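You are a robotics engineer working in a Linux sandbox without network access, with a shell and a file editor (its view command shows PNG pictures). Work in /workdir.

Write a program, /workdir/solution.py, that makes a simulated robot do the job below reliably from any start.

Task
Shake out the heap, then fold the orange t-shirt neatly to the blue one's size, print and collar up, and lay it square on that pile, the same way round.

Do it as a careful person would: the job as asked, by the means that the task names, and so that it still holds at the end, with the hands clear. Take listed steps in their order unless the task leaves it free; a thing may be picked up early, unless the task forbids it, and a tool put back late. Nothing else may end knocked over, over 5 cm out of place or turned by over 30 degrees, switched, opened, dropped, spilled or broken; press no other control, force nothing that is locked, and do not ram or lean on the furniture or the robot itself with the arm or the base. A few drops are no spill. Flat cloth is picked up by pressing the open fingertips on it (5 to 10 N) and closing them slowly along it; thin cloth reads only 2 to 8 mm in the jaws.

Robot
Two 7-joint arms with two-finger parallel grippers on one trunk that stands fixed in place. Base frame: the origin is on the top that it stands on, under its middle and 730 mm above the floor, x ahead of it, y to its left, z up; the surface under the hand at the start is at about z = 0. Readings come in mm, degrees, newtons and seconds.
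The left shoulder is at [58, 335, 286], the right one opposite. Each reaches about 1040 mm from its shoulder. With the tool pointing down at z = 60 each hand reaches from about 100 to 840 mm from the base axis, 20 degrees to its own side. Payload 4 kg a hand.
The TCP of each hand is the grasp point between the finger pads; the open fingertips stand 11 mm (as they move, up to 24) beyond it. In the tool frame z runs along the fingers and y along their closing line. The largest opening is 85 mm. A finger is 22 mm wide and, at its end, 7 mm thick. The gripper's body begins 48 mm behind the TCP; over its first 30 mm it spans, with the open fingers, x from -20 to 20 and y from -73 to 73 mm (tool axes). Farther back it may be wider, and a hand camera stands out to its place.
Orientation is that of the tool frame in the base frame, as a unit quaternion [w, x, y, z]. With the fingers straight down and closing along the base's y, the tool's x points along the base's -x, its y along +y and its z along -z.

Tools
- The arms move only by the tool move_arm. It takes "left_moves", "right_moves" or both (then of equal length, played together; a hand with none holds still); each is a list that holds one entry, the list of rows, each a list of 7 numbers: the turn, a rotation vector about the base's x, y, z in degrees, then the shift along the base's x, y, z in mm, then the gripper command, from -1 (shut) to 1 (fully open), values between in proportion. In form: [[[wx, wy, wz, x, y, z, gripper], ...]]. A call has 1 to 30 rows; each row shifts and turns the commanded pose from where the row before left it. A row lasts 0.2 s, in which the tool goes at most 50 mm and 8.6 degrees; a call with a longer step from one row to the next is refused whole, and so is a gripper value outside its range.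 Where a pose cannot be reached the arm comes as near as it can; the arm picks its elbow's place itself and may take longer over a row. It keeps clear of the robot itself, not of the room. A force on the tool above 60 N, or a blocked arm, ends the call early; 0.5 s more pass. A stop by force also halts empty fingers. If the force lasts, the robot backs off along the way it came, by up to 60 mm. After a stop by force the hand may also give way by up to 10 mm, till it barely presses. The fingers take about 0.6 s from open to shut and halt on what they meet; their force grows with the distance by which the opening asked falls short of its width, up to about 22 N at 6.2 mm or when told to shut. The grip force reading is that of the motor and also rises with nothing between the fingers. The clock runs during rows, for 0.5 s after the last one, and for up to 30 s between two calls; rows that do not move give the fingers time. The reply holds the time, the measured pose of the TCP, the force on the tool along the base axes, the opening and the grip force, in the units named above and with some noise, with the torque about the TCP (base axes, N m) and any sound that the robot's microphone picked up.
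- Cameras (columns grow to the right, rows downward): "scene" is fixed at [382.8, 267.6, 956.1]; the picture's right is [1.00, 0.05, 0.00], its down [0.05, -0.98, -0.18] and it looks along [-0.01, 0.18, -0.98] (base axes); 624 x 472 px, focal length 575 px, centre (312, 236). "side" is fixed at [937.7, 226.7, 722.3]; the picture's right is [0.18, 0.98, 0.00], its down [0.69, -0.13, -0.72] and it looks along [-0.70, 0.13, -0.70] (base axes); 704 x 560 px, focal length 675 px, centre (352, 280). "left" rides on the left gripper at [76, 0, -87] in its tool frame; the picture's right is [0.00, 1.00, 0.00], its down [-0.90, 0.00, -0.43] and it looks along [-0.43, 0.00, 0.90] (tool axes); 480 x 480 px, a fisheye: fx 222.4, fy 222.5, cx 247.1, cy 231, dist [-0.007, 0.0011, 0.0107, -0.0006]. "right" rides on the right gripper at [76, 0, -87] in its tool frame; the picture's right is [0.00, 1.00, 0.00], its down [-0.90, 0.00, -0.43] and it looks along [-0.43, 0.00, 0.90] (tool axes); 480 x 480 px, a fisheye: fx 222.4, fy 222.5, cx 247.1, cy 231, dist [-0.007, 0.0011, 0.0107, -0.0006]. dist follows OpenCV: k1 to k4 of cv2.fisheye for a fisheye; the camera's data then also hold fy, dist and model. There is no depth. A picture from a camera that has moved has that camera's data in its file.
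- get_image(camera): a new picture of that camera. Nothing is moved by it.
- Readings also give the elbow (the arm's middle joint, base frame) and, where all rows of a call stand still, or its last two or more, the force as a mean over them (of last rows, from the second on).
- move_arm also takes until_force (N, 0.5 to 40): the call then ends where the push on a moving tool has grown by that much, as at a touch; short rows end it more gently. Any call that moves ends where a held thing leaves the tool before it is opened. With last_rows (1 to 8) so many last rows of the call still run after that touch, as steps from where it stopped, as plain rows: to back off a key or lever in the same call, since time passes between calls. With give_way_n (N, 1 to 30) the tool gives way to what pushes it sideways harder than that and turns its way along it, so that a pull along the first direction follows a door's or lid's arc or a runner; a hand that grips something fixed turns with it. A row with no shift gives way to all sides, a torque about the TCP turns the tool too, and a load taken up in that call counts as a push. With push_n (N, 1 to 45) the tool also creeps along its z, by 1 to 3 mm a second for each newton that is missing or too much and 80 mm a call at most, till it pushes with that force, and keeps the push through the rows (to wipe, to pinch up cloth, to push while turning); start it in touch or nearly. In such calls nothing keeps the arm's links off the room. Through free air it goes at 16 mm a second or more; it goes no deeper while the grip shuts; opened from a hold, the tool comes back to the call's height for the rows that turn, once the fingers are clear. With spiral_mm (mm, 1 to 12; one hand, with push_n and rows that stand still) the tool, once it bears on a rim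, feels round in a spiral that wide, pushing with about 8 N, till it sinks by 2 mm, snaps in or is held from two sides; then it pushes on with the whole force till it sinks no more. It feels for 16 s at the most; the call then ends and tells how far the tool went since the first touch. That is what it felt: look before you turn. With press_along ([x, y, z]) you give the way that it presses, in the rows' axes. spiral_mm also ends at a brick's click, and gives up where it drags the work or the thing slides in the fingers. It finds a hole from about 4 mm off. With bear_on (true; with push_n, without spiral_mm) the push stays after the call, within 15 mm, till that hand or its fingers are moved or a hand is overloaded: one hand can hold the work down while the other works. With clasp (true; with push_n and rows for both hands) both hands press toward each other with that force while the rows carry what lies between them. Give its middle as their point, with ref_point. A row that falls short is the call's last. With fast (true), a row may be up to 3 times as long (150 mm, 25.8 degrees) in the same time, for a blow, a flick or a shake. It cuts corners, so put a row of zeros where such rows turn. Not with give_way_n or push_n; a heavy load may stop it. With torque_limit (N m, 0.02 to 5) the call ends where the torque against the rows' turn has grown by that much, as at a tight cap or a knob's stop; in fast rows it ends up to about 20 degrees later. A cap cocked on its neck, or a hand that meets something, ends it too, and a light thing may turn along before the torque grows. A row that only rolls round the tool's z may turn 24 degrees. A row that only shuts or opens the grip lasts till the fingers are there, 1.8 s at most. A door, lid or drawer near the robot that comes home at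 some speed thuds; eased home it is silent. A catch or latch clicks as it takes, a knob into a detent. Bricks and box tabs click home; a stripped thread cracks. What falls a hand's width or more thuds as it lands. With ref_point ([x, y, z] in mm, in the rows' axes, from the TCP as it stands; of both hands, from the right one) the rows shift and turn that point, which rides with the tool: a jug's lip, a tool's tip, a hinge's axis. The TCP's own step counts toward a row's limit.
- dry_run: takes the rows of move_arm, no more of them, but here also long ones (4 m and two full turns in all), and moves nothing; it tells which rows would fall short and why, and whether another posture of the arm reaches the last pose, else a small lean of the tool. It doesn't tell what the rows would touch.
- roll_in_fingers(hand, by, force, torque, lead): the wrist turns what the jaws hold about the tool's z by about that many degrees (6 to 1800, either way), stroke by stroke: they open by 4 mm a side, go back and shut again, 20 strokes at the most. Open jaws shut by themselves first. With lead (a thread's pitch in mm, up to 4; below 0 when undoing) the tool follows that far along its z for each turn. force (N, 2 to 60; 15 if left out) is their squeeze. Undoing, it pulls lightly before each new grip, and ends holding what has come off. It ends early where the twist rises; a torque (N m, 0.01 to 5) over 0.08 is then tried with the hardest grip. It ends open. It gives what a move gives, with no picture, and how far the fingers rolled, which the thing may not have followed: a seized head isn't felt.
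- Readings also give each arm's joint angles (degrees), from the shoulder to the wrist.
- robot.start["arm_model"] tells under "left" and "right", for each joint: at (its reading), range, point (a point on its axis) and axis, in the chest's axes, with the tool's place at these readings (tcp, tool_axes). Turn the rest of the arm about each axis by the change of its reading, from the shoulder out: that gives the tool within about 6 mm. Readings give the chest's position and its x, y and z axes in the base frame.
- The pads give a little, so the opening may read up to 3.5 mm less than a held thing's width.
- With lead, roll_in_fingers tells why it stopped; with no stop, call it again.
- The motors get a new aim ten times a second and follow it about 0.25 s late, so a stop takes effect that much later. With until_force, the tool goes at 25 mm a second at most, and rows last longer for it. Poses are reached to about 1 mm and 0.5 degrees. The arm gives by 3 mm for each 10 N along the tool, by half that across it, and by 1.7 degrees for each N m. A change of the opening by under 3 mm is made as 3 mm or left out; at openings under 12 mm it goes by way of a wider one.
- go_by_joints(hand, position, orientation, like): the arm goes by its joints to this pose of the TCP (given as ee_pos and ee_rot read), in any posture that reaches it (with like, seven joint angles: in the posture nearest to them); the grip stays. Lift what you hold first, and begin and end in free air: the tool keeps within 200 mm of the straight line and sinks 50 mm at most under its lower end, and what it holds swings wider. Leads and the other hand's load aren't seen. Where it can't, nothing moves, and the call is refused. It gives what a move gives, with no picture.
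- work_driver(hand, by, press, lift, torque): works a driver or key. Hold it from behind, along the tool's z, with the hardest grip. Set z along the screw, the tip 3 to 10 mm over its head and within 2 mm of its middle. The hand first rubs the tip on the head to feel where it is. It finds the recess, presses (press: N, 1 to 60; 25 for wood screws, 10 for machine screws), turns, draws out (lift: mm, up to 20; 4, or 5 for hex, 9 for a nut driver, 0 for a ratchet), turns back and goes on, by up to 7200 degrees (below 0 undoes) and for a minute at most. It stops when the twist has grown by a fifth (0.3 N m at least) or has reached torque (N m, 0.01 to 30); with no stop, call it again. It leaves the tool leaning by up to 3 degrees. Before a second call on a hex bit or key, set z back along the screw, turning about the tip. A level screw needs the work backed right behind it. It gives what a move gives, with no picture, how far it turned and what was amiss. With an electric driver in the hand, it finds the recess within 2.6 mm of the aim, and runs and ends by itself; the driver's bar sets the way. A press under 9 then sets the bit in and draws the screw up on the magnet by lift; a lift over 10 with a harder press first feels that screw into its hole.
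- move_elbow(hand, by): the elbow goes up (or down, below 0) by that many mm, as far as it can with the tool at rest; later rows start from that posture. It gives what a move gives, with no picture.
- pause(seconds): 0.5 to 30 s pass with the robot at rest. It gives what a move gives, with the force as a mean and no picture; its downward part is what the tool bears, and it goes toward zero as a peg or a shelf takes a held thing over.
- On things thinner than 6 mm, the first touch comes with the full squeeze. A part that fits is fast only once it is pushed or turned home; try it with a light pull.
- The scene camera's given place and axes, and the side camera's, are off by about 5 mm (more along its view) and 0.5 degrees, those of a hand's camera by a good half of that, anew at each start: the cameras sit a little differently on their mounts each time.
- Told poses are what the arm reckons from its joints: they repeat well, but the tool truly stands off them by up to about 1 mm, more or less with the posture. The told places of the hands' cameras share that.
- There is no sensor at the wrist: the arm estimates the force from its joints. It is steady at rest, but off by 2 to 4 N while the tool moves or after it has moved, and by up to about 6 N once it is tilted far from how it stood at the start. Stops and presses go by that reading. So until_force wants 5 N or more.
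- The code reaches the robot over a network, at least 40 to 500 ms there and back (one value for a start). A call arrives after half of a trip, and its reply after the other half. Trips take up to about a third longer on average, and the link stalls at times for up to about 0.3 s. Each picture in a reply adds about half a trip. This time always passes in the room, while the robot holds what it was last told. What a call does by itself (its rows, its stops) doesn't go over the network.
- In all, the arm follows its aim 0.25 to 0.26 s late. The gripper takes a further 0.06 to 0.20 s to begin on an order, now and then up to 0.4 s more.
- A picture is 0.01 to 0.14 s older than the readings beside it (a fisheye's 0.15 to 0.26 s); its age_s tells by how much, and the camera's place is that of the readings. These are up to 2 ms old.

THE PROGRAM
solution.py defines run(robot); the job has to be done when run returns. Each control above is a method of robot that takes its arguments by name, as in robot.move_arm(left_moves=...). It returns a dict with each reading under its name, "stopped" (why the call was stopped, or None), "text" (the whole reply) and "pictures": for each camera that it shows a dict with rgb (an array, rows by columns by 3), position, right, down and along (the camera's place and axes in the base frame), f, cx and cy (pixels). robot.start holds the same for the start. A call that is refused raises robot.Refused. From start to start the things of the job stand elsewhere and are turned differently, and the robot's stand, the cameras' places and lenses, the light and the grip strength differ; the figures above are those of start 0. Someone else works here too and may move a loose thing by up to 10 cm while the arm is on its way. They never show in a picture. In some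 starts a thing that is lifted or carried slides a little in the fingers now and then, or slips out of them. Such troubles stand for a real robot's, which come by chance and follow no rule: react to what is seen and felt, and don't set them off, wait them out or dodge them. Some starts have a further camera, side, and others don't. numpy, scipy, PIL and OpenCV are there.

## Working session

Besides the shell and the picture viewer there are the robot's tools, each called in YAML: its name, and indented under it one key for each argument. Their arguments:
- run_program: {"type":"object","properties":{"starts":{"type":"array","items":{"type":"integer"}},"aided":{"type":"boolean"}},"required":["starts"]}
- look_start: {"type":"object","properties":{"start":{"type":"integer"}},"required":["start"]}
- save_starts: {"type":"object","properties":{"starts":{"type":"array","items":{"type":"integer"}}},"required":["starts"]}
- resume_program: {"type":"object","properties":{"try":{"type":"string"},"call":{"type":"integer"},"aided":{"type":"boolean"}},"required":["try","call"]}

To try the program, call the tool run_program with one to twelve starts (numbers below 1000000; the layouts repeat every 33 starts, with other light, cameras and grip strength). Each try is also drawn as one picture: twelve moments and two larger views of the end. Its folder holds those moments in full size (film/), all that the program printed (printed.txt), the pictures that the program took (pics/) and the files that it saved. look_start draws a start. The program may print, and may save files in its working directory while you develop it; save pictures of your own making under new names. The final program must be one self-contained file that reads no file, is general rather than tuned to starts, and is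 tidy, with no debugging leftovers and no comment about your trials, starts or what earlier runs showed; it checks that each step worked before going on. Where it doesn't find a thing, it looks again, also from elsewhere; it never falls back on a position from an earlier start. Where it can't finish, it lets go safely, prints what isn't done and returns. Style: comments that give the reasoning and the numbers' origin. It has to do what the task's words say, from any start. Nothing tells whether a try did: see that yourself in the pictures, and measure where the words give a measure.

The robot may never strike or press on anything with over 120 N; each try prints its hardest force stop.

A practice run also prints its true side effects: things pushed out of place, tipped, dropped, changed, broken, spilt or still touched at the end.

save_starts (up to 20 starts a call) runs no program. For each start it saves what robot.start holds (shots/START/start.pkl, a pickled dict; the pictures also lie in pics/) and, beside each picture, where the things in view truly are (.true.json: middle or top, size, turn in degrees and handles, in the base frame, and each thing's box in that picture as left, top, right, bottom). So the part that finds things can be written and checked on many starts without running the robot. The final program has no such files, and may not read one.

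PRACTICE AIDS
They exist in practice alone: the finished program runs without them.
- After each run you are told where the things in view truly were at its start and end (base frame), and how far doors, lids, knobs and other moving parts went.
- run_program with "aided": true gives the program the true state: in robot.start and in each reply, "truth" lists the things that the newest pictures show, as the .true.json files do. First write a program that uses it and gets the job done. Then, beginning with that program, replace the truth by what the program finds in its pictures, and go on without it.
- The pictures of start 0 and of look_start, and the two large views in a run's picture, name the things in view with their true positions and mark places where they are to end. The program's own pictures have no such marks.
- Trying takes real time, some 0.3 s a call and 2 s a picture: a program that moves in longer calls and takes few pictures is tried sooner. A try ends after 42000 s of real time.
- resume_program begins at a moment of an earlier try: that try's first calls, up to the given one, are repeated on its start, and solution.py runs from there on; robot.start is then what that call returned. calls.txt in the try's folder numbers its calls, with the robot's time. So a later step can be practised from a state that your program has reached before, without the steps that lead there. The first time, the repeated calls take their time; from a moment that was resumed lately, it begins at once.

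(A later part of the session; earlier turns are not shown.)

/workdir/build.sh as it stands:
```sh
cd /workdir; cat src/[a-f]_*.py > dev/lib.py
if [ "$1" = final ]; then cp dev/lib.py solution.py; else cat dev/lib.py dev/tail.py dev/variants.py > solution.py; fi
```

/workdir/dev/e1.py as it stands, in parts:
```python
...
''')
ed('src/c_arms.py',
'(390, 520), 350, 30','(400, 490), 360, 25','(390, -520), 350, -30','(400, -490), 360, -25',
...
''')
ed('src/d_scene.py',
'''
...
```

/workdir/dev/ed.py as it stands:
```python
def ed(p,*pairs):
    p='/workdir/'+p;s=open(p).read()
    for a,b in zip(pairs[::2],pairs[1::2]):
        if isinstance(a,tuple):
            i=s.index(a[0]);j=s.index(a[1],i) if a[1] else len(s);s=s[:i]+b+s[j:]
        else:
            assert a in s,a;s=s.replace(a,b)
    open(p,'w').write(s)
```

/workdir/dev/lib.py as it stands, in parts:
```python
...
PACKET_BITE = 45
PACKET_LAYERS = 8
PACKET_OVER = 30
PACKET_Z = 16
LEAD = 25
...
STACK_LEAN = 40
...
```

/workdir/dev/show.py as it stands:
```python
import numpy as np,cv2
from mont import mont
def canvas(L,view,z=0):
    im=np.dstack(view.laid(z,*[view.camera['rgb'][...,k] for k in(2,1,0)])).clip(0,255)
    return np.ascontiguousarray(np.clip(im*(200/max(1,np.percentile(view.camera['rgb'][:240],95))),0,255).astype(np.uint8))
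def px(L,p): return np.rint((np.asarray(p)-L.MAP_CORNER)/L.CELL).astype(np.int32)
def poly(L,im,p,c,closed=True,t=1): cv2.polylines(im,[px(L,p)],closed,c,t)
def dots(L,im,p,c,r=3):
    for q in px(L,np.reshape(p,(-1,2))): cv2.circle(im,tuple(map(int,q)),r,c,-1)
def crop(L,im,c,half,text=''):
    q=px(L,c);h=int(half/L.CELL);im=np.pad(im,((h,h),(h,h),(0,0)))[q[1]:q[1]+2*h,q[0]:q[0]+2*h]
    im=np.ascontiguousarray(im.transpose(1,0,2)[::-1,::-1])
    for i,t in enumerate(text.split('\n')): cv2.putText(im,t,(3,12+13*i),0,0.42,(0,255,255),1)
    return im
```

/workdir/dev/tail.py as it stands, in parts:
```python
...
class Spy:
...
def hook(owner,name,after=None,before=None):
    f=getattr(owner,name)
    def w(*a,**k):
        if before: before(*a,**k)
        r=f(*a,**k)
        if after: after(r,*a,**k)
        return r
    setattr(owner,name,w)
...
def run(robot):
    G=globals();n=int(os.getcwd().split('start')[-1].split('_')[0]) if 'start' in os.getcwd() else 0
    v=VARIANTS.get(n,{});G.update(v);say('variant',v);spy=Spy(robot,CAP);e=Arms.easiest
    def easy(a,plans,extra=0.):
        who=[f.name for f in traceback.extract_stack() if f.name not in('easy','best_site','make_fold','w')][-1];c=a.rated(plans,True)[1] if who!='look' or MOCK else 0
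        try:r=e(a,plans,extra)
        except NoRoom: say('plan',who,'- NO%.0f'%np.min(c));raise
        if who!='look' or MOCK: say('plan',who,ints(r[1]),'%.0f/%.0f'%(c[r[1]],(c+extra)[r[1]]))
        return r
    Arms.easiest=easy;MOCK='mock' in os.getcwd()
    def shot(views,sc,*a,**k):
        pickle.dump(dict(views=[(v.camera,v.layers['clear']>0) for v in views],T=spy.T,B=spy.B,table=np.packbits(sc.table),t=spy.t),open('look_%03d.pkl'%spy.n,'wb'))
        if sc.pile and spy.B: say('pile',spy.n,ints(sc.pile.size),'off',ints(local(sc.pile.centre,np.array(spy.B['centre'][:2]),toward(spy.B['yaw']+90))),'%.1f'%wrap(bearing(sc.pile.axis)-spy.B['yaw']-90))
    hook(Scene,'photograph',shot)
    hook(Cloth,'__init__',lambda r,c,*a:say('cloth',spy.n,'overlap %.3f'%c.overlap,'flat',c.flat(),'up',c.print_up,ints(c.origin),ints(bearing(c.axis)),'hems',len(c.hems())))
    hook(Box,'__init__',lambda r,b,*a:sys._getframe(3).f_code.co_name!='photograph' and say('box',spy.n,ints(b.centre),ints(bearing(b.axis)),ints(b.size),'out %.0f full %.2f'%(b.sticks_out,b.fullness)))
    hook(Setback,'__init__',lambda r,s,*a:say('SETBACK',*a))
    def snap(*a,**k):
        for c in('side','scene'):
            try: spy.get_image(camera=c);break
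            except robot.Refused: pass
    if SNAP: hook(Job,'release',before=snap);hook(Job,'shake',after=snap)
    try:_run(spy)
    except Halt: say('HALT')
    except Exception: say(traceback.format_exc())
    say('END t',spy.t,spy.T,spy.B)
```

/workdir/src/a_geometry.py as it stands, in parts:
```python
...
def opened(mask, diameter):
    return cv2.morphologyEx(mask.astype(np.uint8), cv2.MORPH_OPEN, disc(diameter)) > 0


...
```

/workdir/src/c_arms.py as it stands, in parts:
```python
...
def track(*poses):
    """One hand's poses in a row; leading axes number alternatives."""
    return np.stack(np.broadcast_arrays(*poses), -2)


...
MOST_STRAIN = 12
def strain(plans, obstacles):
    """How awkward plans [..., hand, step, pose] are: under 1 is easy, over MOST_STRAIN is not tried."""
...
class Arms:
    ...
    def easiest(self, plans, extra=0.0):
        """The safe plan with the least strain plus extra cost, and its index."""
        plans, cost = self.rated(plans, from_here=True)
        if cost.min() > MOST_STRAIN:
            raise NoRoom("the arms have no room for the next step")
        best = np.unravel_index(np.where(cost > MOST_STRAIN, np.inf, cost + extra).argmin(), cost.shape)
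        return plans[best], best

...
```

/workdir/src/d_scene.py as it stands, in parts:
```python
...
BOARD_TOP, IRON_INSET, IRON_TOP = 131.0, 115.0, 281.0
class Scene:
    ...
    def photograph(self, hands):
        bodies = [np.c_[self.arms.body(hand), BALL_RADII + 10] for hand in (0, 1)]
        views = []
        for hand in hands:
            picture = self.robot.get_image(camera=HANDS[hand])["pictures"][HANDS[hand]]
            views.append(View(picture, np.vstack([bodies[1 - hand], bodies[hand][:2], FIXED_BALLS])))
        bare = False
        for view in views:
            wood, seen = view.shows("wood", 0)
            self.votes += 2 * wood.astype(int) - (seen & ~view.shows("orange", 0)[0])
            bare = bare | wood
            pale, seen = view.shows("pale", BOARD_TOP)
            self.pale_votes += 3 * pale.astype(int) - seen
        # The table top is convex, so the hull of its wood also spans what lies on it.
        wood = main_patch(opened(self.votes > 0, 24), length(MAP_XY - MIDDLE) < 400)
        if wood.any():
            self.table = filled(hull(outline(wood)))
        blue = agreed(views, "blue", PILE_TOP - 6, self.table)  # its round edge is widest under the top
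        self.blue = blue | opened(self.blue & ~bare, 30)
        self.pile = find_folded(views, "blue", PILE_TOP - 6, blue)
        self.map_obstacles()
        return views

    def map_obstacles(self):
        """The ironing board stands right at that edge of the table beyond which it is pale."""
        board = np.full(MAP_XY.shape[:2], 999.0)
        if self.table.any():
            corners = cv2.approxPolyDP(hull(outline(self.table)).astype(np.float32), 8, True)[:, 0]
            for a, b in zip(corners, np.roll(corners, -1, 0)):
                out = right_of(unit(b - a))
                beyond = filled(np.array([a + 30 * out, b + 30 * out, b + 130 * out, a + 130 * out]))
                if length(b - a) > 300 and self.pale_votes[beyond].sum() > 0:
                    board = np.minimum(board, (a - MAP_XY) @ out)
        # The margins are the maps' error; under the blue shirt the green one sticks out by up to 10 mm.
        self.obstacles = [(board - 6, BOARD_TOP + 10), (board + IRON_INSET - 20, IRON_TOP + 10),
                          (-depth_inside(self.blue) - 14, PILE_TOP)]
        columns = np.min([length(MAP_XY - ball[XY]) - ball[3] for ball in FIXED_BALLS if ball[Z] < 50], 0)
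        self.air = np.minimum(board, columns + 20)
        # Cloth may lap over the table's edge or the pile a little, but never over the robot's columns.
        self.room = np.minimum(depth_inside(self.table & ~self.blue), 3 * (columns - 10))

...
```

```bash
cd /workdir/dev && python3 - <<'E'
from ed import ed
ed('src/c_arms.py','''        if cost.min() > MOST_STRAIN:
''','''        # A posture that is awkward already must not keep the arms from leaving it.
        limit = max(MOST_STRAIN, strain(track(self.aim), self.obstacles) + 4)
        if cost.min() > limit:
''','np.where(cost > MOST_STRAIN,','np.where(cost > limit,')
ed('src/d_scene.py','''        self.obstacles = [(board - 6, BOARD_TOP + 10), (board + IRON_INSET - 20, IRON_TOP + 10),
''','''        self.arms.obstacles = [(board - 6, BOARD_TOP + 10), (board + IRON_INSET - 20, IRON_TOP + 10),
     ''')
E
sh ../build.sh; export OMP_NUM_THREADS=1; time python3 mock.py "[n+k for n in (0,1,3,7,20,32,14,6,15,8,28,30) for k in (0,33)]" 2>&1 | uniq | cut -c1-220
```

```text
0 (45, -335, 465, 760) t158 cpu19 lay_b:5/30 fold_:1/10* fold:6/6
33 (45, -335, 465, 760) t152 cpu20 lay_b:6/44 fold_:0/8* fold_:0/8* fold:0/9*
34 (45, -435, 365, 858) t156 cpu19 trail:0/5 lay_b:4/17 fold_:5/5 fold:0/9* stack:1/5
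1 (45, -435, 365, 858) t159 cpu20 trail:0/5 lay_b:1/19 fold_:0/5* fold:0/9* stack:1/5
3 (45, -285, 515, 864) t158 cpu21 lay_b:5/22 fold_:1/6* fold:8/8
36 (45, -285, 515, 864) t154 cpu21 lay_b:4/12 fold:6/6
7 (0, -385, 415, 614) t152 cpu21 lay_b:2/19 fold_:0/5* fold:1/10*
40 (0, -385, 415, 614) t153 cpu22 lay_b:10/41 fold_:0/8*
53 (0, -385, 415, 612) t154 cpu20 lay_b:10/85 fold_:10/16 fold_:6/16* fold:2/11*
20 (0, -385, 415, 612) t152 cpu22 lay_b:1/24 fold_:0/7* fold_:4/6 fold:0/9*
32 (0, -385, 415, 708) t155 cpu23 trail:0/5 lay_b:0/13 fold_:0/8*
65 (0, -385, 415, 708) t151 cpu22 trail:0/5 lay_b:1/20 fold_:0/8* fold:0/9*
47 (0, -385, 415, 714) t152 cpu21 lay_b:1/6
14 (0, -385, 415, 714) t156 cpu22 lay_b:0/12 fold_:0/9* fold_:0/5*
6 (-45, -435, 365, 875) t158 cpu21 lay_b:1/21 fold_:1/6 fold:0/9* stack:1/5
39 (-45, -435, 365, 875) t155 cpu22 lay_b:4/20 fold:0/9*
48 (-45, -435, 365, 756) t156 cpu19 lay_b:9/43 fold_:11/11 fold:6/6
15 (-45, -435, 365, 756) t157 cpu21 lay_b:3/32 fold_:1/6* fold:0/9*
8 (-45, -485, 315, 861) t157 cpu22 trail:1/5 lay_b:3/7 fold:6/6
41 (-45, -485, 315, 861) t153 cpu22 trail:1/5 lay_b:1/8
28 (45, -435, 365, 753) t158 cpu22 sprea:2/5 lay_b:5/28 fold_:0/9* fold:0/9* stack:5/7
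61 (45, -435, 365, 753) t155 cpu22 sprea:2/5 lay_b:4/33 fold_:3/7 fold:0/9* stack:1/5
Starting over: the arms have no room for the next step.
30 (45, -335, 465, 709) t176 cpu24 lay_b:6/22 fold:0/9* stack:NO14
Starting over: the arms have no room for the next step.
Not done: the shirt does not come to lie flat.
63 (45, -335, 465, 709) t660 cpu64 lay_b:6/37 fold_:0/8* fold:7/7 stack:NO14 sprea:NO186 sprea:NO189 sprea:NO189 sprea:NO189 sprea:NO189 sprea:NO189 sprea:NO189 sprea:NO189
real	4m59.757s
user	8m42.831s
sys	0m13.473s
```

View /workdir/dev/m.png

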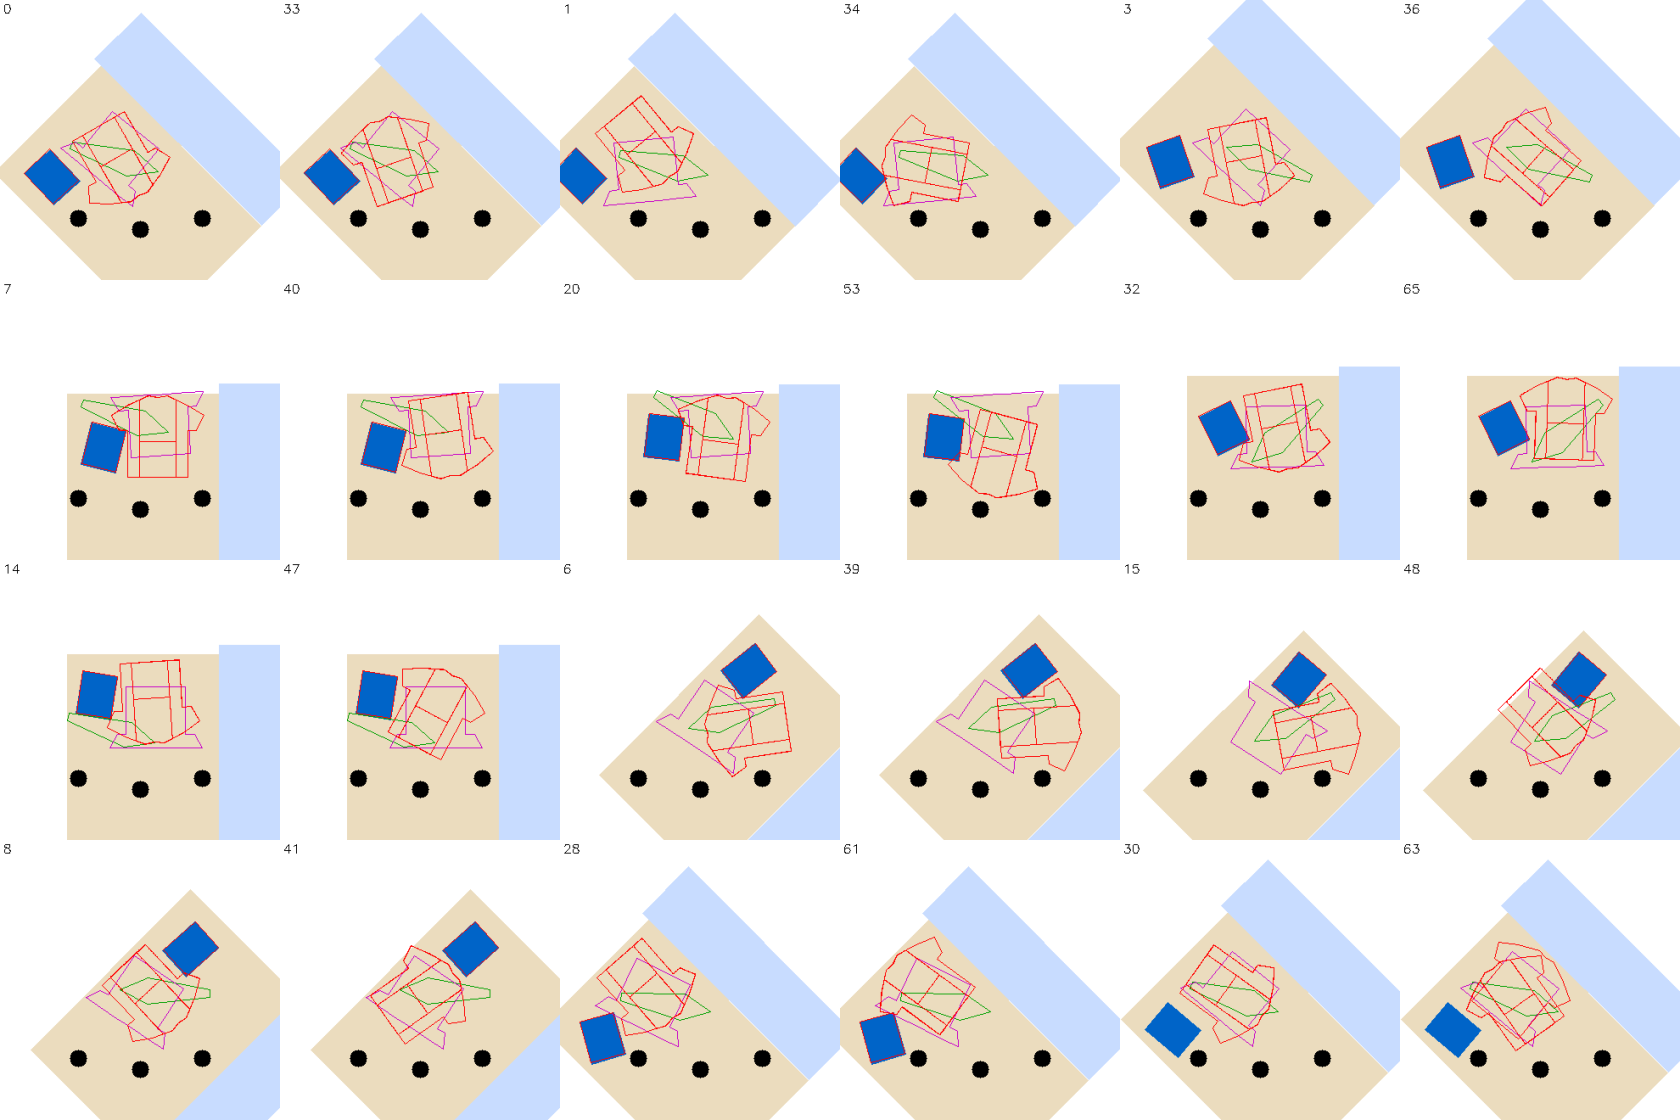

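```bash
cd /workdir/dev && python3 - <<'E'
from ed import ed
ed('src/d_scene.py','''        self.blue = blue | opened(self.blue & ~bare, 30)
''','''        self.blue = opened(self.table & (blue | self.blue & ~bare), 40)
''')
ed('dev/tail.py',"    if SNAP: hook(Job,'release',before=snap);hook(Job,'shake',after=snap)",
"    if SNAP:\n        late=lambda *a,**k:any(f.name in('stack','fold') for f in traceback.extract_stack()) and snap()\n        hook(Job,'carry',late);hook(Job,'release',late);hook(Job,'pinch',lambda *a:any(f.name=='stack' for f in traceback.extract_stack()) and snap())")
E
cat > variants.py <<'E'
CAP=7000;SNAP=True
S=dict(PACKET_BITE=32,PACKET_OVER=22);B=dict(PACKET_BITE=60,PACKET_OVER=42);U=dict(STACK_LEAN=0)
VARIANTS={113:{},115:{**S},108:{**B},120:{**U},117:{**S,**U},102:{**B,**U},110:dict(STACK_LEAN=60),116:dict(PACKET_LAYERS=11),122:dict(LEAD=55),107:dict(LEAD=55,**S),118:dict(PACKET_Z=24),100:dict(PACKET_Z=24,**U)}
E
sh ../build.sh
```

```text
(no output)
```

run_program:
  starts: [113,115,108,120,117,102,110,116,122,107,118,100]
  aided: true

```text
start 113: the program ran to its end; ended at 280 s after 121 calls; force stops 0; side effects: wt tee is still touched; picture: runs/007_start113/film.png
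truly, at the start (base frame, mm): orange t-shirt middle [509.0, -83.0, 32.0], its own corners (two of the hem, then the upper outer ends) [[571.0, -77.0, 1.0], [516.0, -78.0, 2.0], [473.0, 18.0, 1.0], [563.0, -153.0, 1.0]], the middle of its top edge [418.0, -72.0, 4.0], 20% lying open; folded blue t-shirt middle [498.0, 231.0, 31.0], turned 81.0 degrees; iron heat dial middle [615.0, -600.0, 209.0], turned to 0.0 degrees (shut 0.0, open 270.0); folded green t-shirt middle [501.0, 245.0, 10.0], turned 79.0 degrees; iron middle [630.0, -600.0, 206.0], turned -180.0 degrees; linen napkin middle [168.0, -602.0, 131.0], its own corners [[335.0, -441.0, 132.0], [31.0, -437.0, 134.0], [14.0, -744.0, 131.0], [319.0, -748.0, 131.0]], 100% lying open
truly, at the end (base frame, mm): orange t-shirt middle [454.0, -70.0, 8.0], its own corners (two of the hem, then the upper outer ends) [[654.0, 1.0, 32.0], [675.0, -165.0, 23.0], [358.0, -124.0, 21.0], [368.0, -24.0, 20.0]], the middle of its top edge [260.0, -84.0, 2.0], 55% lying open; folded blue t-shirt middle [498.0, 231.0, 31.0], turned 81.0 degrees; folded green t-shirt middle [501.0, 245.0, 10.0], turned 79.0 degrees
truly, parts that move: iron heat dial turns from 0 (shut) to 270 (open) degrees: 0 at the start, 0 to 0 on the way, 0 at the end

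start 115: the program ran to its end; ended at 282 s after 112 calls; force stops 0; side effects: none; picture: runs/007_start115/film.png
truly, at the start (base frame, mm): orange t-shirt middle [575.0, -11.0, 32.0], its own corners (two of the hem, then the upper outer ends) [[637.0, -18.0, 1.0], [584.0, -7.0, 2.0], [560.0, 95.0, 1.0], [614.0, -91.0, 1.0]], the middle of its top edge [489.0, 18.0, 4.0], 19% lying open; folded blue t-shirt middle [582.0, 212.0, 31.0], turned 76.0 degrees; folded green t-shirt middle [586.0, 221.0, 10.0], turned 73.0 degrees; linen napkin middle [218.0, -602.0, 131.0], its own corners [[385.0, -441.0, 132.0], [81.0, -437.0, 134.0], [63.0, -744.0, 131.0], [368.0, -749.0, 131.0]], 100% lying open
truly, at the end (base frame, mm): orange t-shirt middle [568.0, 226.0, 59.0], its own corners (two of the hem, then the upper outer ends) [[513.0, 187.0, 45.0], [499.0, 327.0, 25.0], [438.0, 268.0, 38.0], [527.0, 182.0, 58.0]], the middle of its top edge [499.0, 252.0, 43.0], 27% lying open; folded blue t-shirt middle [582.0, 212.0, 31.0], turned 76.0 degrees; folded green t-shirt middle [586.0, 221.0, 10.0], turned 73.0 degrees
truly, parts that move: iron heat dial turns from 0 (shut) to 270 (open) degrees: 0 at the start, 0 to 0 on the way, 0 at the end

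start 108: the program ran to its end; ended at 259 s after 113 calls; force stops 0; side effects: none; picture: runs/007_start108/film.png
truly, at the start (base frame, mm): orange t-shirt middle [564.0, -24.0, 32.0], its own corners (two of the hem, then the upper outer ends) [[626.0, -21.0, 1.0], [572.0, -19.0, 2.0], [534.0, 79.0, 1.0], [615.0, -97.0, 1.0]], the middle of its top edge [474.0, -8.0, 4.0], 19% lying open; folded blue t-shirt middle [624.0, 192.0, 31.0], turned 95.0 degrees; folded green t-shirt middle [622.0, 198.0, 10.0], turned 92.0 degrees; iron heat dial middle [715.0, -600.0, 209.0], turned to 0.0 degrees (shut 0.0, open 270.0); linen napkin middle [268.0, -602.0, 131.0], its own corners [[435.0, -441.0, 132.0], [131.0, -437.0, 134.0], [114.0, -744.0, 131.0], [419.0, -748.0, 131.0]], 100% lying open; iron middle [730.0, -600.0, 206.0], turned -180.0 degrees
truly, at the end (base frame, mm): orange t-shirt middle [623.0, 203.0, 57.0], its own corners (two of the hem, then the upper outer ends) [[538.0, 172.0, 52.0], [544.0, 215.0, 63.0], [527.0, 316.0, 7.0], [634.0, 165.0, 50.0]], the middle of its top edge [552.0, 180.0, 46.0], 26% lying open; folded blue t-shirt middle [624.0, 192.0, 31.0], turned 95.0 degrees; folded green t-shirt middle [622.0, 198.0, 10.0], turned 92.0 degrees
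truly, parts that move: iron heat dial turns from 0 (shut) to 270 (open) degrees: 0 at the start, 0 to 0 on the way, 0 at the end

start 120: the program ran to its end; ended at 299 s after 114 calls; force stops 0; side effects: none; picture: runs/007_start120/film.png
truly, at the start (base frame, mm): orange t-shirt middle [552.0, -114.0, 32.0], its own corners (two of the hem, then the upper outer ends) [[614.0, -117.0, 1.0], [560.0, -109.0, 2.0], [532.0, -8.0, 1.0], [595.0, -191.0, 1.0]], the middle of its top edge [464.0, -89.0, 4.0], 20% lying open; folded blue t-shirt middle [569.0, 221.0, 31.0], turned 94.0 degrees; folded green t-shirt middle [568.0, 228.0, 10.0], turned 91.0 degrees
truly, at the end (base frame, mm): orange t-shirt middle [577.0, 228.0, 59.0], its own corners (two of the hem, then the upper outer ends) [[524.0, 158.0, 61.0], [499.0, 302.0, 47.0], [547.0, 207.0, 65.0], [545.0, 210.0, 73.0]], the middle of its top edge [476.0, 195.0, 61.0], 28% lying open; folded blue t-shirt middle [569.0, 221.0, 31.0], turned 94.0 degrees; folded green t-shirt middle [568.0, 228.0, 10.0], turned 91.0 degrees
truly, parts that move: iron heat dial turns from 0 (shut) to 270 (open) degrees: 0 at the start, 0 to 0 on the way, 0 at the end

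start 117: the program ran to its end; ended at 325 s after 126 calls; force stops 0; side effects: wt tee is still touched; picture: runs/007_start117/film.png
truly, at the start (base frame, mm): orange t-shirt middle [539.0, -37.0, 32.0], its own corners (two of the hem, then the upper outer ends) [[594.0, -10.0, 1.0], [544.0, -30.0, 2.0], [469.0, 45.0, 1.0], [615.0, -83.0, 1.0]], the middle of its top edge [450.0, -59.0, 4.0], 19% lying open; folded blue t-shirt middle [434.0, 218.0, 31.0], turned 94.0 degrees; iron heat dial middle [615.0, -600.0, 209.0], turned to 0.0 degrees (shut 0.0, open 270.0); folded green t-shirt middle [432.0, 224.0, 10.0], turned 92.0 degrees; iron middle [630.0, -600.0, 206.0], turned -180.0 degrees
truly, at the end (base frame, mm): orange t-shirt middle [299.0, 207.0, 181.0], its own corners (two of the hem, then the upper outer ends) [[333.0, 157.0, 90.0], [358.0, 218.0, 93.0], [300.0, 289.0, 56.0], [318.0, 199.0, 174.0]], the middle of its top edge [311.0, 241.0, 79.0], 13% lying open; iron heat dial middle [615.0, -600.0, 209.0], turned to 0.0 degrees (shut 0.0, open 270.0); folded blue t-shirt middle [434.0, 218.0, 31.0], turned 94.0 degrees; iron middle [630.0, -600.0, 206.0], turned -180.0 degrees; folded green t-shirt middle [432.0, 224.0, 10.0], turned 92.0 degrees; linen napkin middle [168.0, -602.0, 131.0], its own corners [[335.0, -441.0, 132.0], [31.0, -437.0, 134.0], [14.0, -744.0, 131.0], [319.0, -748.0, 131.0]], 100% lying open
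truly, parts that move: iron heat dial turns from 0 (shut) to 270 (open) degrees: 0 at the start, 0 to 0 on the way, 0 at the end

start 102: the program ran to its end; ended at 276 s after 109 calls; force stops 0; side effects: wt tee is still touched; picture: runs/007_start102/film.png
truly, at the start (base frame, mm): orange t-shirt middle [590.0, 329.0, 32.0], its own corners (two of the hem, then the upper outer ends) [[629.0, 378.0, 1.0], [591.0, 338.0, 2.0], [492.0, 374.0, 1.0], [678.0, 320.0, 1.0]], the middle of its top edge [519.0, 272.0, 4.0], 20% lying open; folded blue t-shirt middle [356.0, 478.0, 31.0], turned 109.0 degrees; folded green t-shirt middle [359.0, 484.0, 10.0], turned 106.0 degrees
truly, at the end (base frame, mm): orange t-shirt middle [503.0, -35.0, 281.0], its own corners (two of the hem, then the upper outer ends) [[411.0, -79.0, 54.0], [624.0, 109.0, 87.0], [619.0, 107.0, 425.0], [444.0, -122.0, 416.0]], the middle of its top edge [474.0, -113.0, 417.0], 16% lying open; linen napkin middle [721.0, -272.0, 131.0], its own corners [[725.0, -40.0, 132.0], [508.0, -252.0, 134.0], [712.0, -481.0, 131.0], [931.0, -269.0, 131.0]], 100% lying open
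Starting over: a move ended early (stopped in row 3 (left hand): the held thing left the tool; the commanded pose is now the measured one).

start 110: the program ran to its end; ended at 306 s after 118 calls; force stops 0; side effects: wt tee is still touched; picture: runs/007_start110/film.png
truly, at the start (base frame, mm): orange t-shirt middle [647.0, 357.0, 32.0], its own corners (two of the hem, then the upper outer ends) [[703.0, 384.0, 1.0], [652.0, 365.0, 2.0], [577.0, 439.0, 1.0], [722.0, 311.0, 1.0]], the middle of its top edge [558.0, 336.0, 4.0], 19% lying open; folded blue t-shirt middle [408.0, 550.0, 31.0], turned 144.0 degrees; folded green t-shirt middle [404.0, 551.0, 10.0], turned 141.0 degrees
truly, at the end (base frame, mm): orange t-shirt middle [334.0, 7.0, 6.0], its own corners (two of the hem, then the upper outer ends) [[338.0, 246.0, 2.0], [152.0, 173.0, 2.0], [411.0, 0.0, 12.0], [532.0, -41.0, 8.0]], the middle of its top edge [347.0, -196.0, 13.0], 64% lying open; linen napkin middle [756.0, -236.0, 131.0], its own corners [[761.0, -5.0, 132.0], [543.0, -216.0, 134.0], [747.0, -446.0, 131.0], [966.0, -234.0, 131.0]], 100% lying open

start 116: the program ran to its end; ended at 280 s after 107 calls; force stops 0; side effects: wt tee is still touched; picture: runs/007_start116/film.png
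truly, at the start (base frame, mm): orange t-shirt middle [446.0, 237.0, 32.0], its own corners (two of the hem, then the upper outer ends) [[479.0, 289.0, 1.0], [446.0, 246.0, 2.0], [344.0, 271.0, 1.0], [534.0, 237.0, 1.0]], the middle of its top edge [381.0, 172.0, 4.0], 20% lying open; folded blue t-shirt middle [316.0, 461.0, 31.0], turned 142.0 degrees; folded green t-shirt middle [312.0, 462.0, 10.0], turned 140.0 degrees
truly, at the end (base frame, mm): orange t-shirt middle [339.0, 48.0, 5.0], its own corners (two of the hem, then the upper outer ends) [[513.0, 262.0, 9.0], [566.0, -56.0, 2.0], [294.0, -128.0, 1.0], [220.0, 204.0, 9.0]], the middle of its top edge [149.0, -5.0, 3.0], 91% lying open; folded blue t-shirt middle [316.0, 461.0, 31.0], turned 142.0 degrees; folded green t-shirt middle [312.0, 462.0, 10.0], turned 140.0 degrees; linen napkin middle [615.0, -378.0, 131.0], its own corners [[619.0, -146.0, 132.0], [401.0, -358.0, 134.0], [606.0, -587.0, 131.0], [825.0, -375.0, 131.0]], 100% lying open

start 122: the program ran to its end; ended at 275 s after 115 calls; force stops 0; side effects: none; picture: runs/007_start122/film.png
truly, at the start (base frame, mm): orange t-shirt middle [527.0, 333.0, 32.0], its own corners (two of the hem, then the upper outer ends) [[545.0, 392.0, 1.0], [525.0, 342.0, 2.0], [420.0, 338.0, 1.0], [613.0, 357.0, 1.0]], the middle of its top edge [483.0, 253.0, 4.0], 20% lying open; folded blue t-shirt middle [325.0, 499.0, 31.0], turned 150.0 degrees; folded green t-shirt middle [321.0, 499.0, 10.0], turned 148.0 degrees
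truly, at the end (base frame, mm): orange t-shirt middle [324.0, 505.0, 58.0], its own corners (two of the hem, then the upper outer ends) [[309.0, 410.0, 48.0], [226.0, 489.0, 63.0], [283.0, 462.0, 66.0], [362.0, 377.0, 12.0]], the middle of its top edge [284.0, 420.0, 43.0], 28% lying open; folded blue t-shirt middle [325.0, 499.0, 31.0], turned 150.0 degrees; folded green t-shirt middle [321.0, 499.0, 10.0], turned 148.0 degrees
truly, parts that move: iron heat dial turns from 0 (shut) to 270 (open) degrees: 0 at the start, 0 to 0 on the way, 0 at the end; rear wheel turns from 0 (shut) to 360 (open) degrees: 0 at the start, 0 to 0 on the way, 0 at the end

start 107: the program ran to its end; ended at 280 s after 103 calls; force stops 0; side effects: wt tee is still touched; picture: runs/007_start107/film.png
truly, at the start (base frame, mm): orange t-shirt middle [545.0, -439.0, 32.0], its own corners (two of the hem, then the upper outer ends) [[597.0, -472.0, 1.0], [554.0, -439.0, 2.0], [580.0, -337.0, 1.0], [543.0, -527.0, 1.0]], the middle of its top edge [481.0, -373.0, 4.0], 20% lying open; folded blue t-shirt middle [637.0, -265.0, 31.0], turned 42.0 degrees; folded green t-shirt middle [647.0, -258.0, 10.0], turned 39.0 degrees
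truly, at the end (base frame, mm): orange t-shirt middle [413.0, -72.0, 11.0], its own corners (two of the hem, then the upper outer ends) [[545.0, 126.0, 17.0], [609.0, 39.0, 34.0], [371.0, -178.0, 25.0], [349.0, -102.0, 30.0]], the middle of its top edge [268.0, -209.0, 4.0], 50% lying open; folded blue t-shirt middle [637.0, -265.0, 31.0], turned 42.0 degrees; folded green t-shirt middle [647.0, -258.0, 10.0], turned 39.0 degrees

start 118: the program ran to its end; ended at 219 s after 97 calls; force stops 0; side effects: none; picture: runs/007_start118/film.png
truly, at the start (base frame, mm): orange t-shirt middle [524.0, -539.0, 32.0], its own corners (two of the hem, then the upper outer ends) [[559.0, -590.0, 1.0], [532.0, -543.0, 2.0], [594.0, -458.0, 1.0], [489.0, -621.0, 1.0]], the middle of its top edge [488.0, -455.0, 4.0], 20% lying open; iron heat dial middle [223.0, -930.0, 209.0], turned to 0.0 degrees (shut 0.0, open 270.0); iron middle [233.0, -940.0, 206.0], turned 135.0 degrees; folded blue t-shirt middle [673.0, -215.0, 31.0], turned 42.0 degrees
truly, at the end (base frame, mm): orange t-shirt middle [679.0, -215.0, 60.0], its own corners (two of the hem, then the upper outer ends) [[556.0, -211.0, 56.0], [703.0, -151.0, 43.0], [656.0, -208.0, 62.0], [667.0, -200.0, 66.0]], the middle of its top edge [601.0, -126.0, 48.0], 28% lying open; folded blue t-shirt middle [673.0, -215.0, 31.0], turned 42.0 degrees; folded green t-shirt middle [682.0, -209.0, 10.0], turned 39.0 degrees
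truly, parts that move: iron heat dial turns from 0 (shut) to 270 (open) degrees: 0 at the start, 0 to 0 on the way, 0 at the end

start 100: the program ran to its end; ended at 245 s after 93 calls; force stops 0; side effects: none; picture: runs/007_start100/film.png
truly, at the start (base frame, mm): orange t-shirt middle [483.0, 505.0, 32.0], its own corners (two of the hem, then the upper outer ends) [[516.0, 557.0, 1.0], [483.0, 514.0, 2.0], [381.0, 539.0, 1.0], [572.0, 504.0, 1.0]], the middle of its top edge [418.0, 440.0, 4.0], 20% lying open; linen napkin middle [615.0, -165.0, 131.0], its own corners [[619.0, 66.0, 132.0], [401.0, -146.0, 134.0], [606.0, -375.0, 131.0], [825.0, -163.0, 131.0]], 100% lying open; folded blue t-shirt middle [283.0, 642.0, 31.0], turned 136.0 degrees; folded green t-shirt middle [277.0, 648.0, 10.0], turned 133.0 degrees
truly, at the end (base frame, mm): orange t-shirt middle [280.0, 226.0, 9.0], its own corners (two of the hem, then the upper outer ends) [[196.0, 59.0, 21.0], [216.0, 37.0, 26.0], [139.0, 336.0, 16.0], [491.0, 220.0, 1.0]], the middle of its top edge [331.0, 413.0, 6.0], 61% lying open; folded blue t-shirt middle [283.0, 642.0, 31.0], turned 136.0 degrees; folded green t-shirt middle [277.0, 648.0, 10.0], turned 133.0 degrees; linen napkin middle [615.0, -165.0, 131.0], its own corners [[619.0, 66.0, 132.0], [401.0, -146.0, 134.0], [606.0, -375.0, 131.0], [825.0, -163.0, 131.0]], 100% lying open
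Starting over: a move ended early (out of reach).
```

```bash
cd /workdir/dev; for s in 113 115 108 120 117 102 110 116 122 107 118 100; do echo "== $s: $(grep -E '^(plan|SETBACK|HALT|cloth|box|Trace|.*Error)' ../runs/007_start$s/log.txt | sed 's/^plan //; s/overlap //; s/\[[-0-9,]*\] [-0-9]* hems/h/; s/flat False //; s/up False //' | tr '\n' ';' | cut -c1-900)"; done; python3 seq.py 007 8 230 115 108 120 122 118 113 117
```

```text
== 113: cloth 9 0.192 up True h 0;trail_out [1,0,2] 0/5;trail_plan [0,5] 0/1;cloth 17 0.266 h 0;trail_out [1,0,0] 0/0;trail_plan [0,20] 0/1;cloth 27 0.374 h 0;spread [0] 0/0;spread [0,11] 0/0;cloth 40 0.508 h 0;spread [0,0,2] 0/1;spread [0,31] 0/0;cloth 52 0.576 h 0;spread [0,0,0] 0/0;spread [0,12] 0/0;cloth 65 0.659 up True h 0;spread [0,0,0] 1/1;spread [0,1] 1/1;cloth 77 0.681 h 1;lay_by_hem [1,2] 0/12;cloth 88 0.929 flat True h 2;fold_side [3,1] 0/7;fold_side [1,0] 1/1;fold_side [2,0] 0/5;fold_side [1,0] 0/0;HALT;
== 115: cloth 10 0.188 up True h 0;trail_out [0,0,7] 0/5;trail_plan [0,17] 0/0;cloth 18 0.318 h 0;trail_out [0,0,0] 0/0;trail_plan [0,17] 0/0;cloth 27 0.388 h 0;spread [0] 0/0;spread [0,11] 0/0;cloth 38 0.599 h 0;spread [0,2,0] 1/2;spread [0,2] 1/1;cloth 50 0.675 h 1;lay_by_hem [1,0] 0/8;cloth 62 0.922 flat True h 2;fold_side [1,0] 0/0;fold_side [1,1] 0/2;box 83 [433,-19] 159 [179,428] out 10 full 0.99;fold [0] 5/5;box 95 [340,14] 161 [184,225] out 4 full 0.96;stack [0,0,0] 0/0;box 112 [569,235] 156 [161,259] out 16 full 0.88;
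== 108: cloth 8 0.190 up True h 0;trail_out [1,0,8] 0/4;trail_plan [0,12] 0/0;cloth 16 0.332 h 0;trail_out [0,0,0] 0/0;trail_plan [0,28] 0/0;cloth 25 0.375 h 0;spread [0] 0/0;spread [0,12] 0/0;cloth 36 0.678 up True h 0;spread [0,0,0] 0/0;spread [0,12] 0/0;cloth 50 0.685 h 2;lay_by_hem [1,0] 4/12;cloth 61 0.902 flat True h 1;fold_side [1,0] 0/0;fold_side [1,2] 1/3;box 83 [440,-56] 161 [189,430] out 7 full 0.97;fold [0] 2/2;box 94 [341,-23] 160 [191,216] out 5 full 0.95;stack [0,1,0] 0/0;box 113 [619,212] 179 [180,227] out 1 full 0.91;
== 120: cloth 9 0.194 up True h 0;trail_out [1,0,3] 0/5;trail_plan [0,41] 0/0;cloth 17 0.350 h 1;trail_out [1,0,0] 0/0;trail_plan [0,1] 0/0;cloth 26 0.408 h 0;spread [0] 0/0;spread [0,26] 0/0;cloth 40 0.617 h 1;lay_by_hem [1,58] 0/8;cloth 52 0.850 up True h 2;lay_by_hem [1,5] 1/7;cloth 65 0.916 flat True h 2;fold_side [0,0] 1/1;fold_side [0,0] 0/0;box 86 [390,-39] -48 [192,436] out 7 full 0.96;fold [1] 2/2;box 97 [460,-116] -47 [192,228] out 4 full 0.94;stack [0,0,0] 0/0;box 114 [572,235] -169 [196,234] out 5 full 0.92;
== 117: cloth 8 0.186 up True h 0;trail_out [0,0,4] 0/4;trail_plan [0,2] 0/0;cloth 17 0.356 up True h 0;spread [0] 0/0;spread [0,12] 0/0;cloth 29 0.657 h 0;spread [0,0,0] 0/0;spread [0,1] 0/0;cloth 41 0.731 h 1;lay_by_hem [1,2] 1/9;cloth 52 0.900 flat True up True h 1;lay_by_hem [1,17] 2/13;cloth 63 0.858 h 2;lay_by_hem [0,17] 1/12;cloth 76 0.892 h 1;lay_by_hem [0,32] 9/20;cloth 86 0.895 flat True h 1;fold_side [0,0] 3/3;fold_side [0,0] 1/1;box 106 [423,-68] -20 [184,422] out 9 full 0.98;fold [1] 8/8;box 117 [518,-101] -21 [184,227] out 4 full 0.94;stack [0,0,0] 0/0;HALT;
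== 102: cloth 9 0.188 up True h 0;trail_out [0,0,3] 0/5;trail_plan [0,14] 0/0;SETBACK a move ended early (stopped in row 3 (left hand): the held thing left the tool; the commanded pose is now the measured one);cloth 17 0.193 up True h 0;trail_out [0,0,3] 0/4;trail_plan [0,14] 0/0;cloth 25 0.460 up True h 0;trail_out [1,0,0] 0/1;trail_plan [0,3] 0/1;cloth 35 0.489 h 0;spread [0] 1/1;spread [0,3] 1/1;cloth 49 0.507 h 0;spread [0,0,3] 4/8;spread [0,13] 6/6;cloth 61 0.397 h 0;spread [0,0,0] 0/0;spread [0,0] 0/0;cloth 76 0.295 up True h 1;spread [0,0,0] 0/0;spread [0,0] 0/0;cloth 89 0.482 h 0;spread [0,0,0] 0/0;spread [0,0] 0/0;cloth 103 0.545 h 0;spread [0,0,0] 0/0;spread [0,28] 0/0;HALT;
== 110: cloth 9 0.189 up True h 0;trail_out [0,0,5] 1/5;trail_plan [0,28] 0/0;cloth 17 0.331 h 0;spread [0] 0/0;spread [0,5] 0/0;cloth 30 0.636 h 0;spread [0,4,0] 0/4;spread [0,37] 0/0;cloth 44 0.711 h 1;lay_by_hem [1,40] 0/13;cloth 56 0.902 flat True up True h 1;SETBACK the arms have no room for the next step;lay_by_hem - NO104;trail_out [0,0,5] 0/3;trail_plan [0,28] 0/0;cloth 64 0.324 up True h 0;trail_out [1,0,0] 0/1;trail_plan [0,3] 0/1;cloth 75 0.478 up True h 0;spread [0] 0/0;spread [0,7] 0/0;cloth 88 0.590 up True h 1;spread [0,0,0] 0/0;spread [0,5] 0/0;cloth 102 0.671 h 1;spread [0,0,0] 0/0;spread [0,7] 0/0;cloth 115 0.653 h 1;spread [0,4,0] 0/4;spread [0,12] 0/0;HALT;
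== 116: cloth 8 0.186 up True h 0;trail_out [0,0,1] 0/4;trail_plan [0,14] 0/0;cloth 16 0.370 h 0;trail_out [1,0,0] 0/1;trail_plan [0,3] 0/1;cloth 25 0.312 h 0;spread [0] 0/0;spread [0,3] 0/0;cloth 38 0.346 h 0;spread [0,0,0] 0/0;spread [0,27] 0/0;cloth 51 0.441 h 0;spread [0,4,0] 0/4;spread [0,52] 0/0;cloth 65 0.453 h 0;spread [0,0,0] 1/1;spread [0,3] 1/1;cloth 78 0.531 up True h 0;spread [0,1,0] 0/1;spread [0,27] 0/0;cloth 92 0.755 h 1;lay_by_hem [1,14] 1/19;cloth 104 0.893 flat True h 1;fold_side [2,0] 1/6;HALT;
== 122: cloth 8 0.190 up True h 0;trail_out [0,0,10] 0/4;trail_plan [0,14] 0/0;cloth 16 0.394 h 0;spread [0] 0/0;spread [0,20] 0/0;cloth 28 0.688 h 0;spread [0,4,0] 0/4;spread [0,28] 0/0;cloth 42 0.719 h 1;lay_by_hem [1,14] 0/17;cloth 53 0.897 flat True up True h 1;lay_by_hem [1,14] 1/9;cloth 65 0.904 flat True h 2;fold_side [1,0] 1/1;fold_side [1,0] 1/1;box 87 [391,60] 48 [197,437] out 5 full 0.97;fold [1] 5/5;box 98 [459,140] 47 [200,224] out 2 full 0.95;stack [0,0,2] 0/4;box 115 [322,507] -109 [200,240] out 5 full 0.91;
== 107: cloth 9 0.185 up True h 0;trail_out [1,0,8] 1/5;trail_plan [0,27] 0/0;cloth 17 0.370 h 0;trail_out [0,0,0] 0/0;trail_plan [0,10] 0/0;cloth 26 0.290 h 0;spread [0] 0/0;spread [0,14] 0/0;cloth 39 0.348 h 0;spread [0,0,0] 0/0;spread [0,11] 0/0;cloth 52 0.806 h 1;spread [0,0,2] 1/2;spread [0,2] 1/1;cloth 65 0.545 h 0;spread [0,0,1] 0/1;spread [0,2] 0/0;cloth 78 0.656 h 3;lay_by_hem [1,33] 7/11;cloth 89 0.877 flat True h 1;fold_side [0,0] 0/0;fold_side [0,1] 1/3;HALT;
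== 118: cloth 8 0.190 up True h 0;trail_out [1,0,4] 1/5;trail_plan [0,27] 0/0;cloth 16 0.323 h 0;spread [0] 0/0;spread [0,0] 0/0;cloth 29 0.740 up True h 1;lay_by_hem [0,20] 0/4;cloth 39 0.877 h 2;lay_by_hem [1,20] 0/4;cloth 49 0.868 flat True h 2;fold_side [0,0] 0/0;fold_side [0,0] 0/0;box 69 [429,-58] -129 [190,410] out 21 full 0.97;fold [2] 0/9;box 80 [371,-125] -132 [187,237] out 6 full 0.95;stack [1,0,0] 1/1;box 97 [678,-208] 135 [191,241] out 8 full 0.92;
== 100: cloth 10 0.186 up True h 0;trail_out [0,0,1] 1/5;trail_plan [0,14] 0/0;cloth 18 0.341 h 0;trail_out [1,1,0] 1/2;trail_plan [0,7] 1/1;cloth 27 0.450 h 0;spread [0] 0/0;spread [0,10] 0/1;cloth 39 0.395 up True h 0;spread [0,0,0] 0/0;spread [0,10] 1/1;SETBACK a move ended early (out of reach);cloth 53 0.785 h 1;SETBACK the arms have no room for the next step;lay_by_hem - NO14;trail_out [0,0,0] 0/3;trail_plan [0,14] 0/0;cloth 62 0.336 up True h 0;trail_out [0,0,0] 0/0;trail_plan [0,14] 0/0;cloth 71 0.309 h 0;spread [0] 0/0;spread [0,10] 1/1;cloth 84 0.360 h 0;spread [0,0,0] 0/0;spread [0,10] 1/1;HALT;
```

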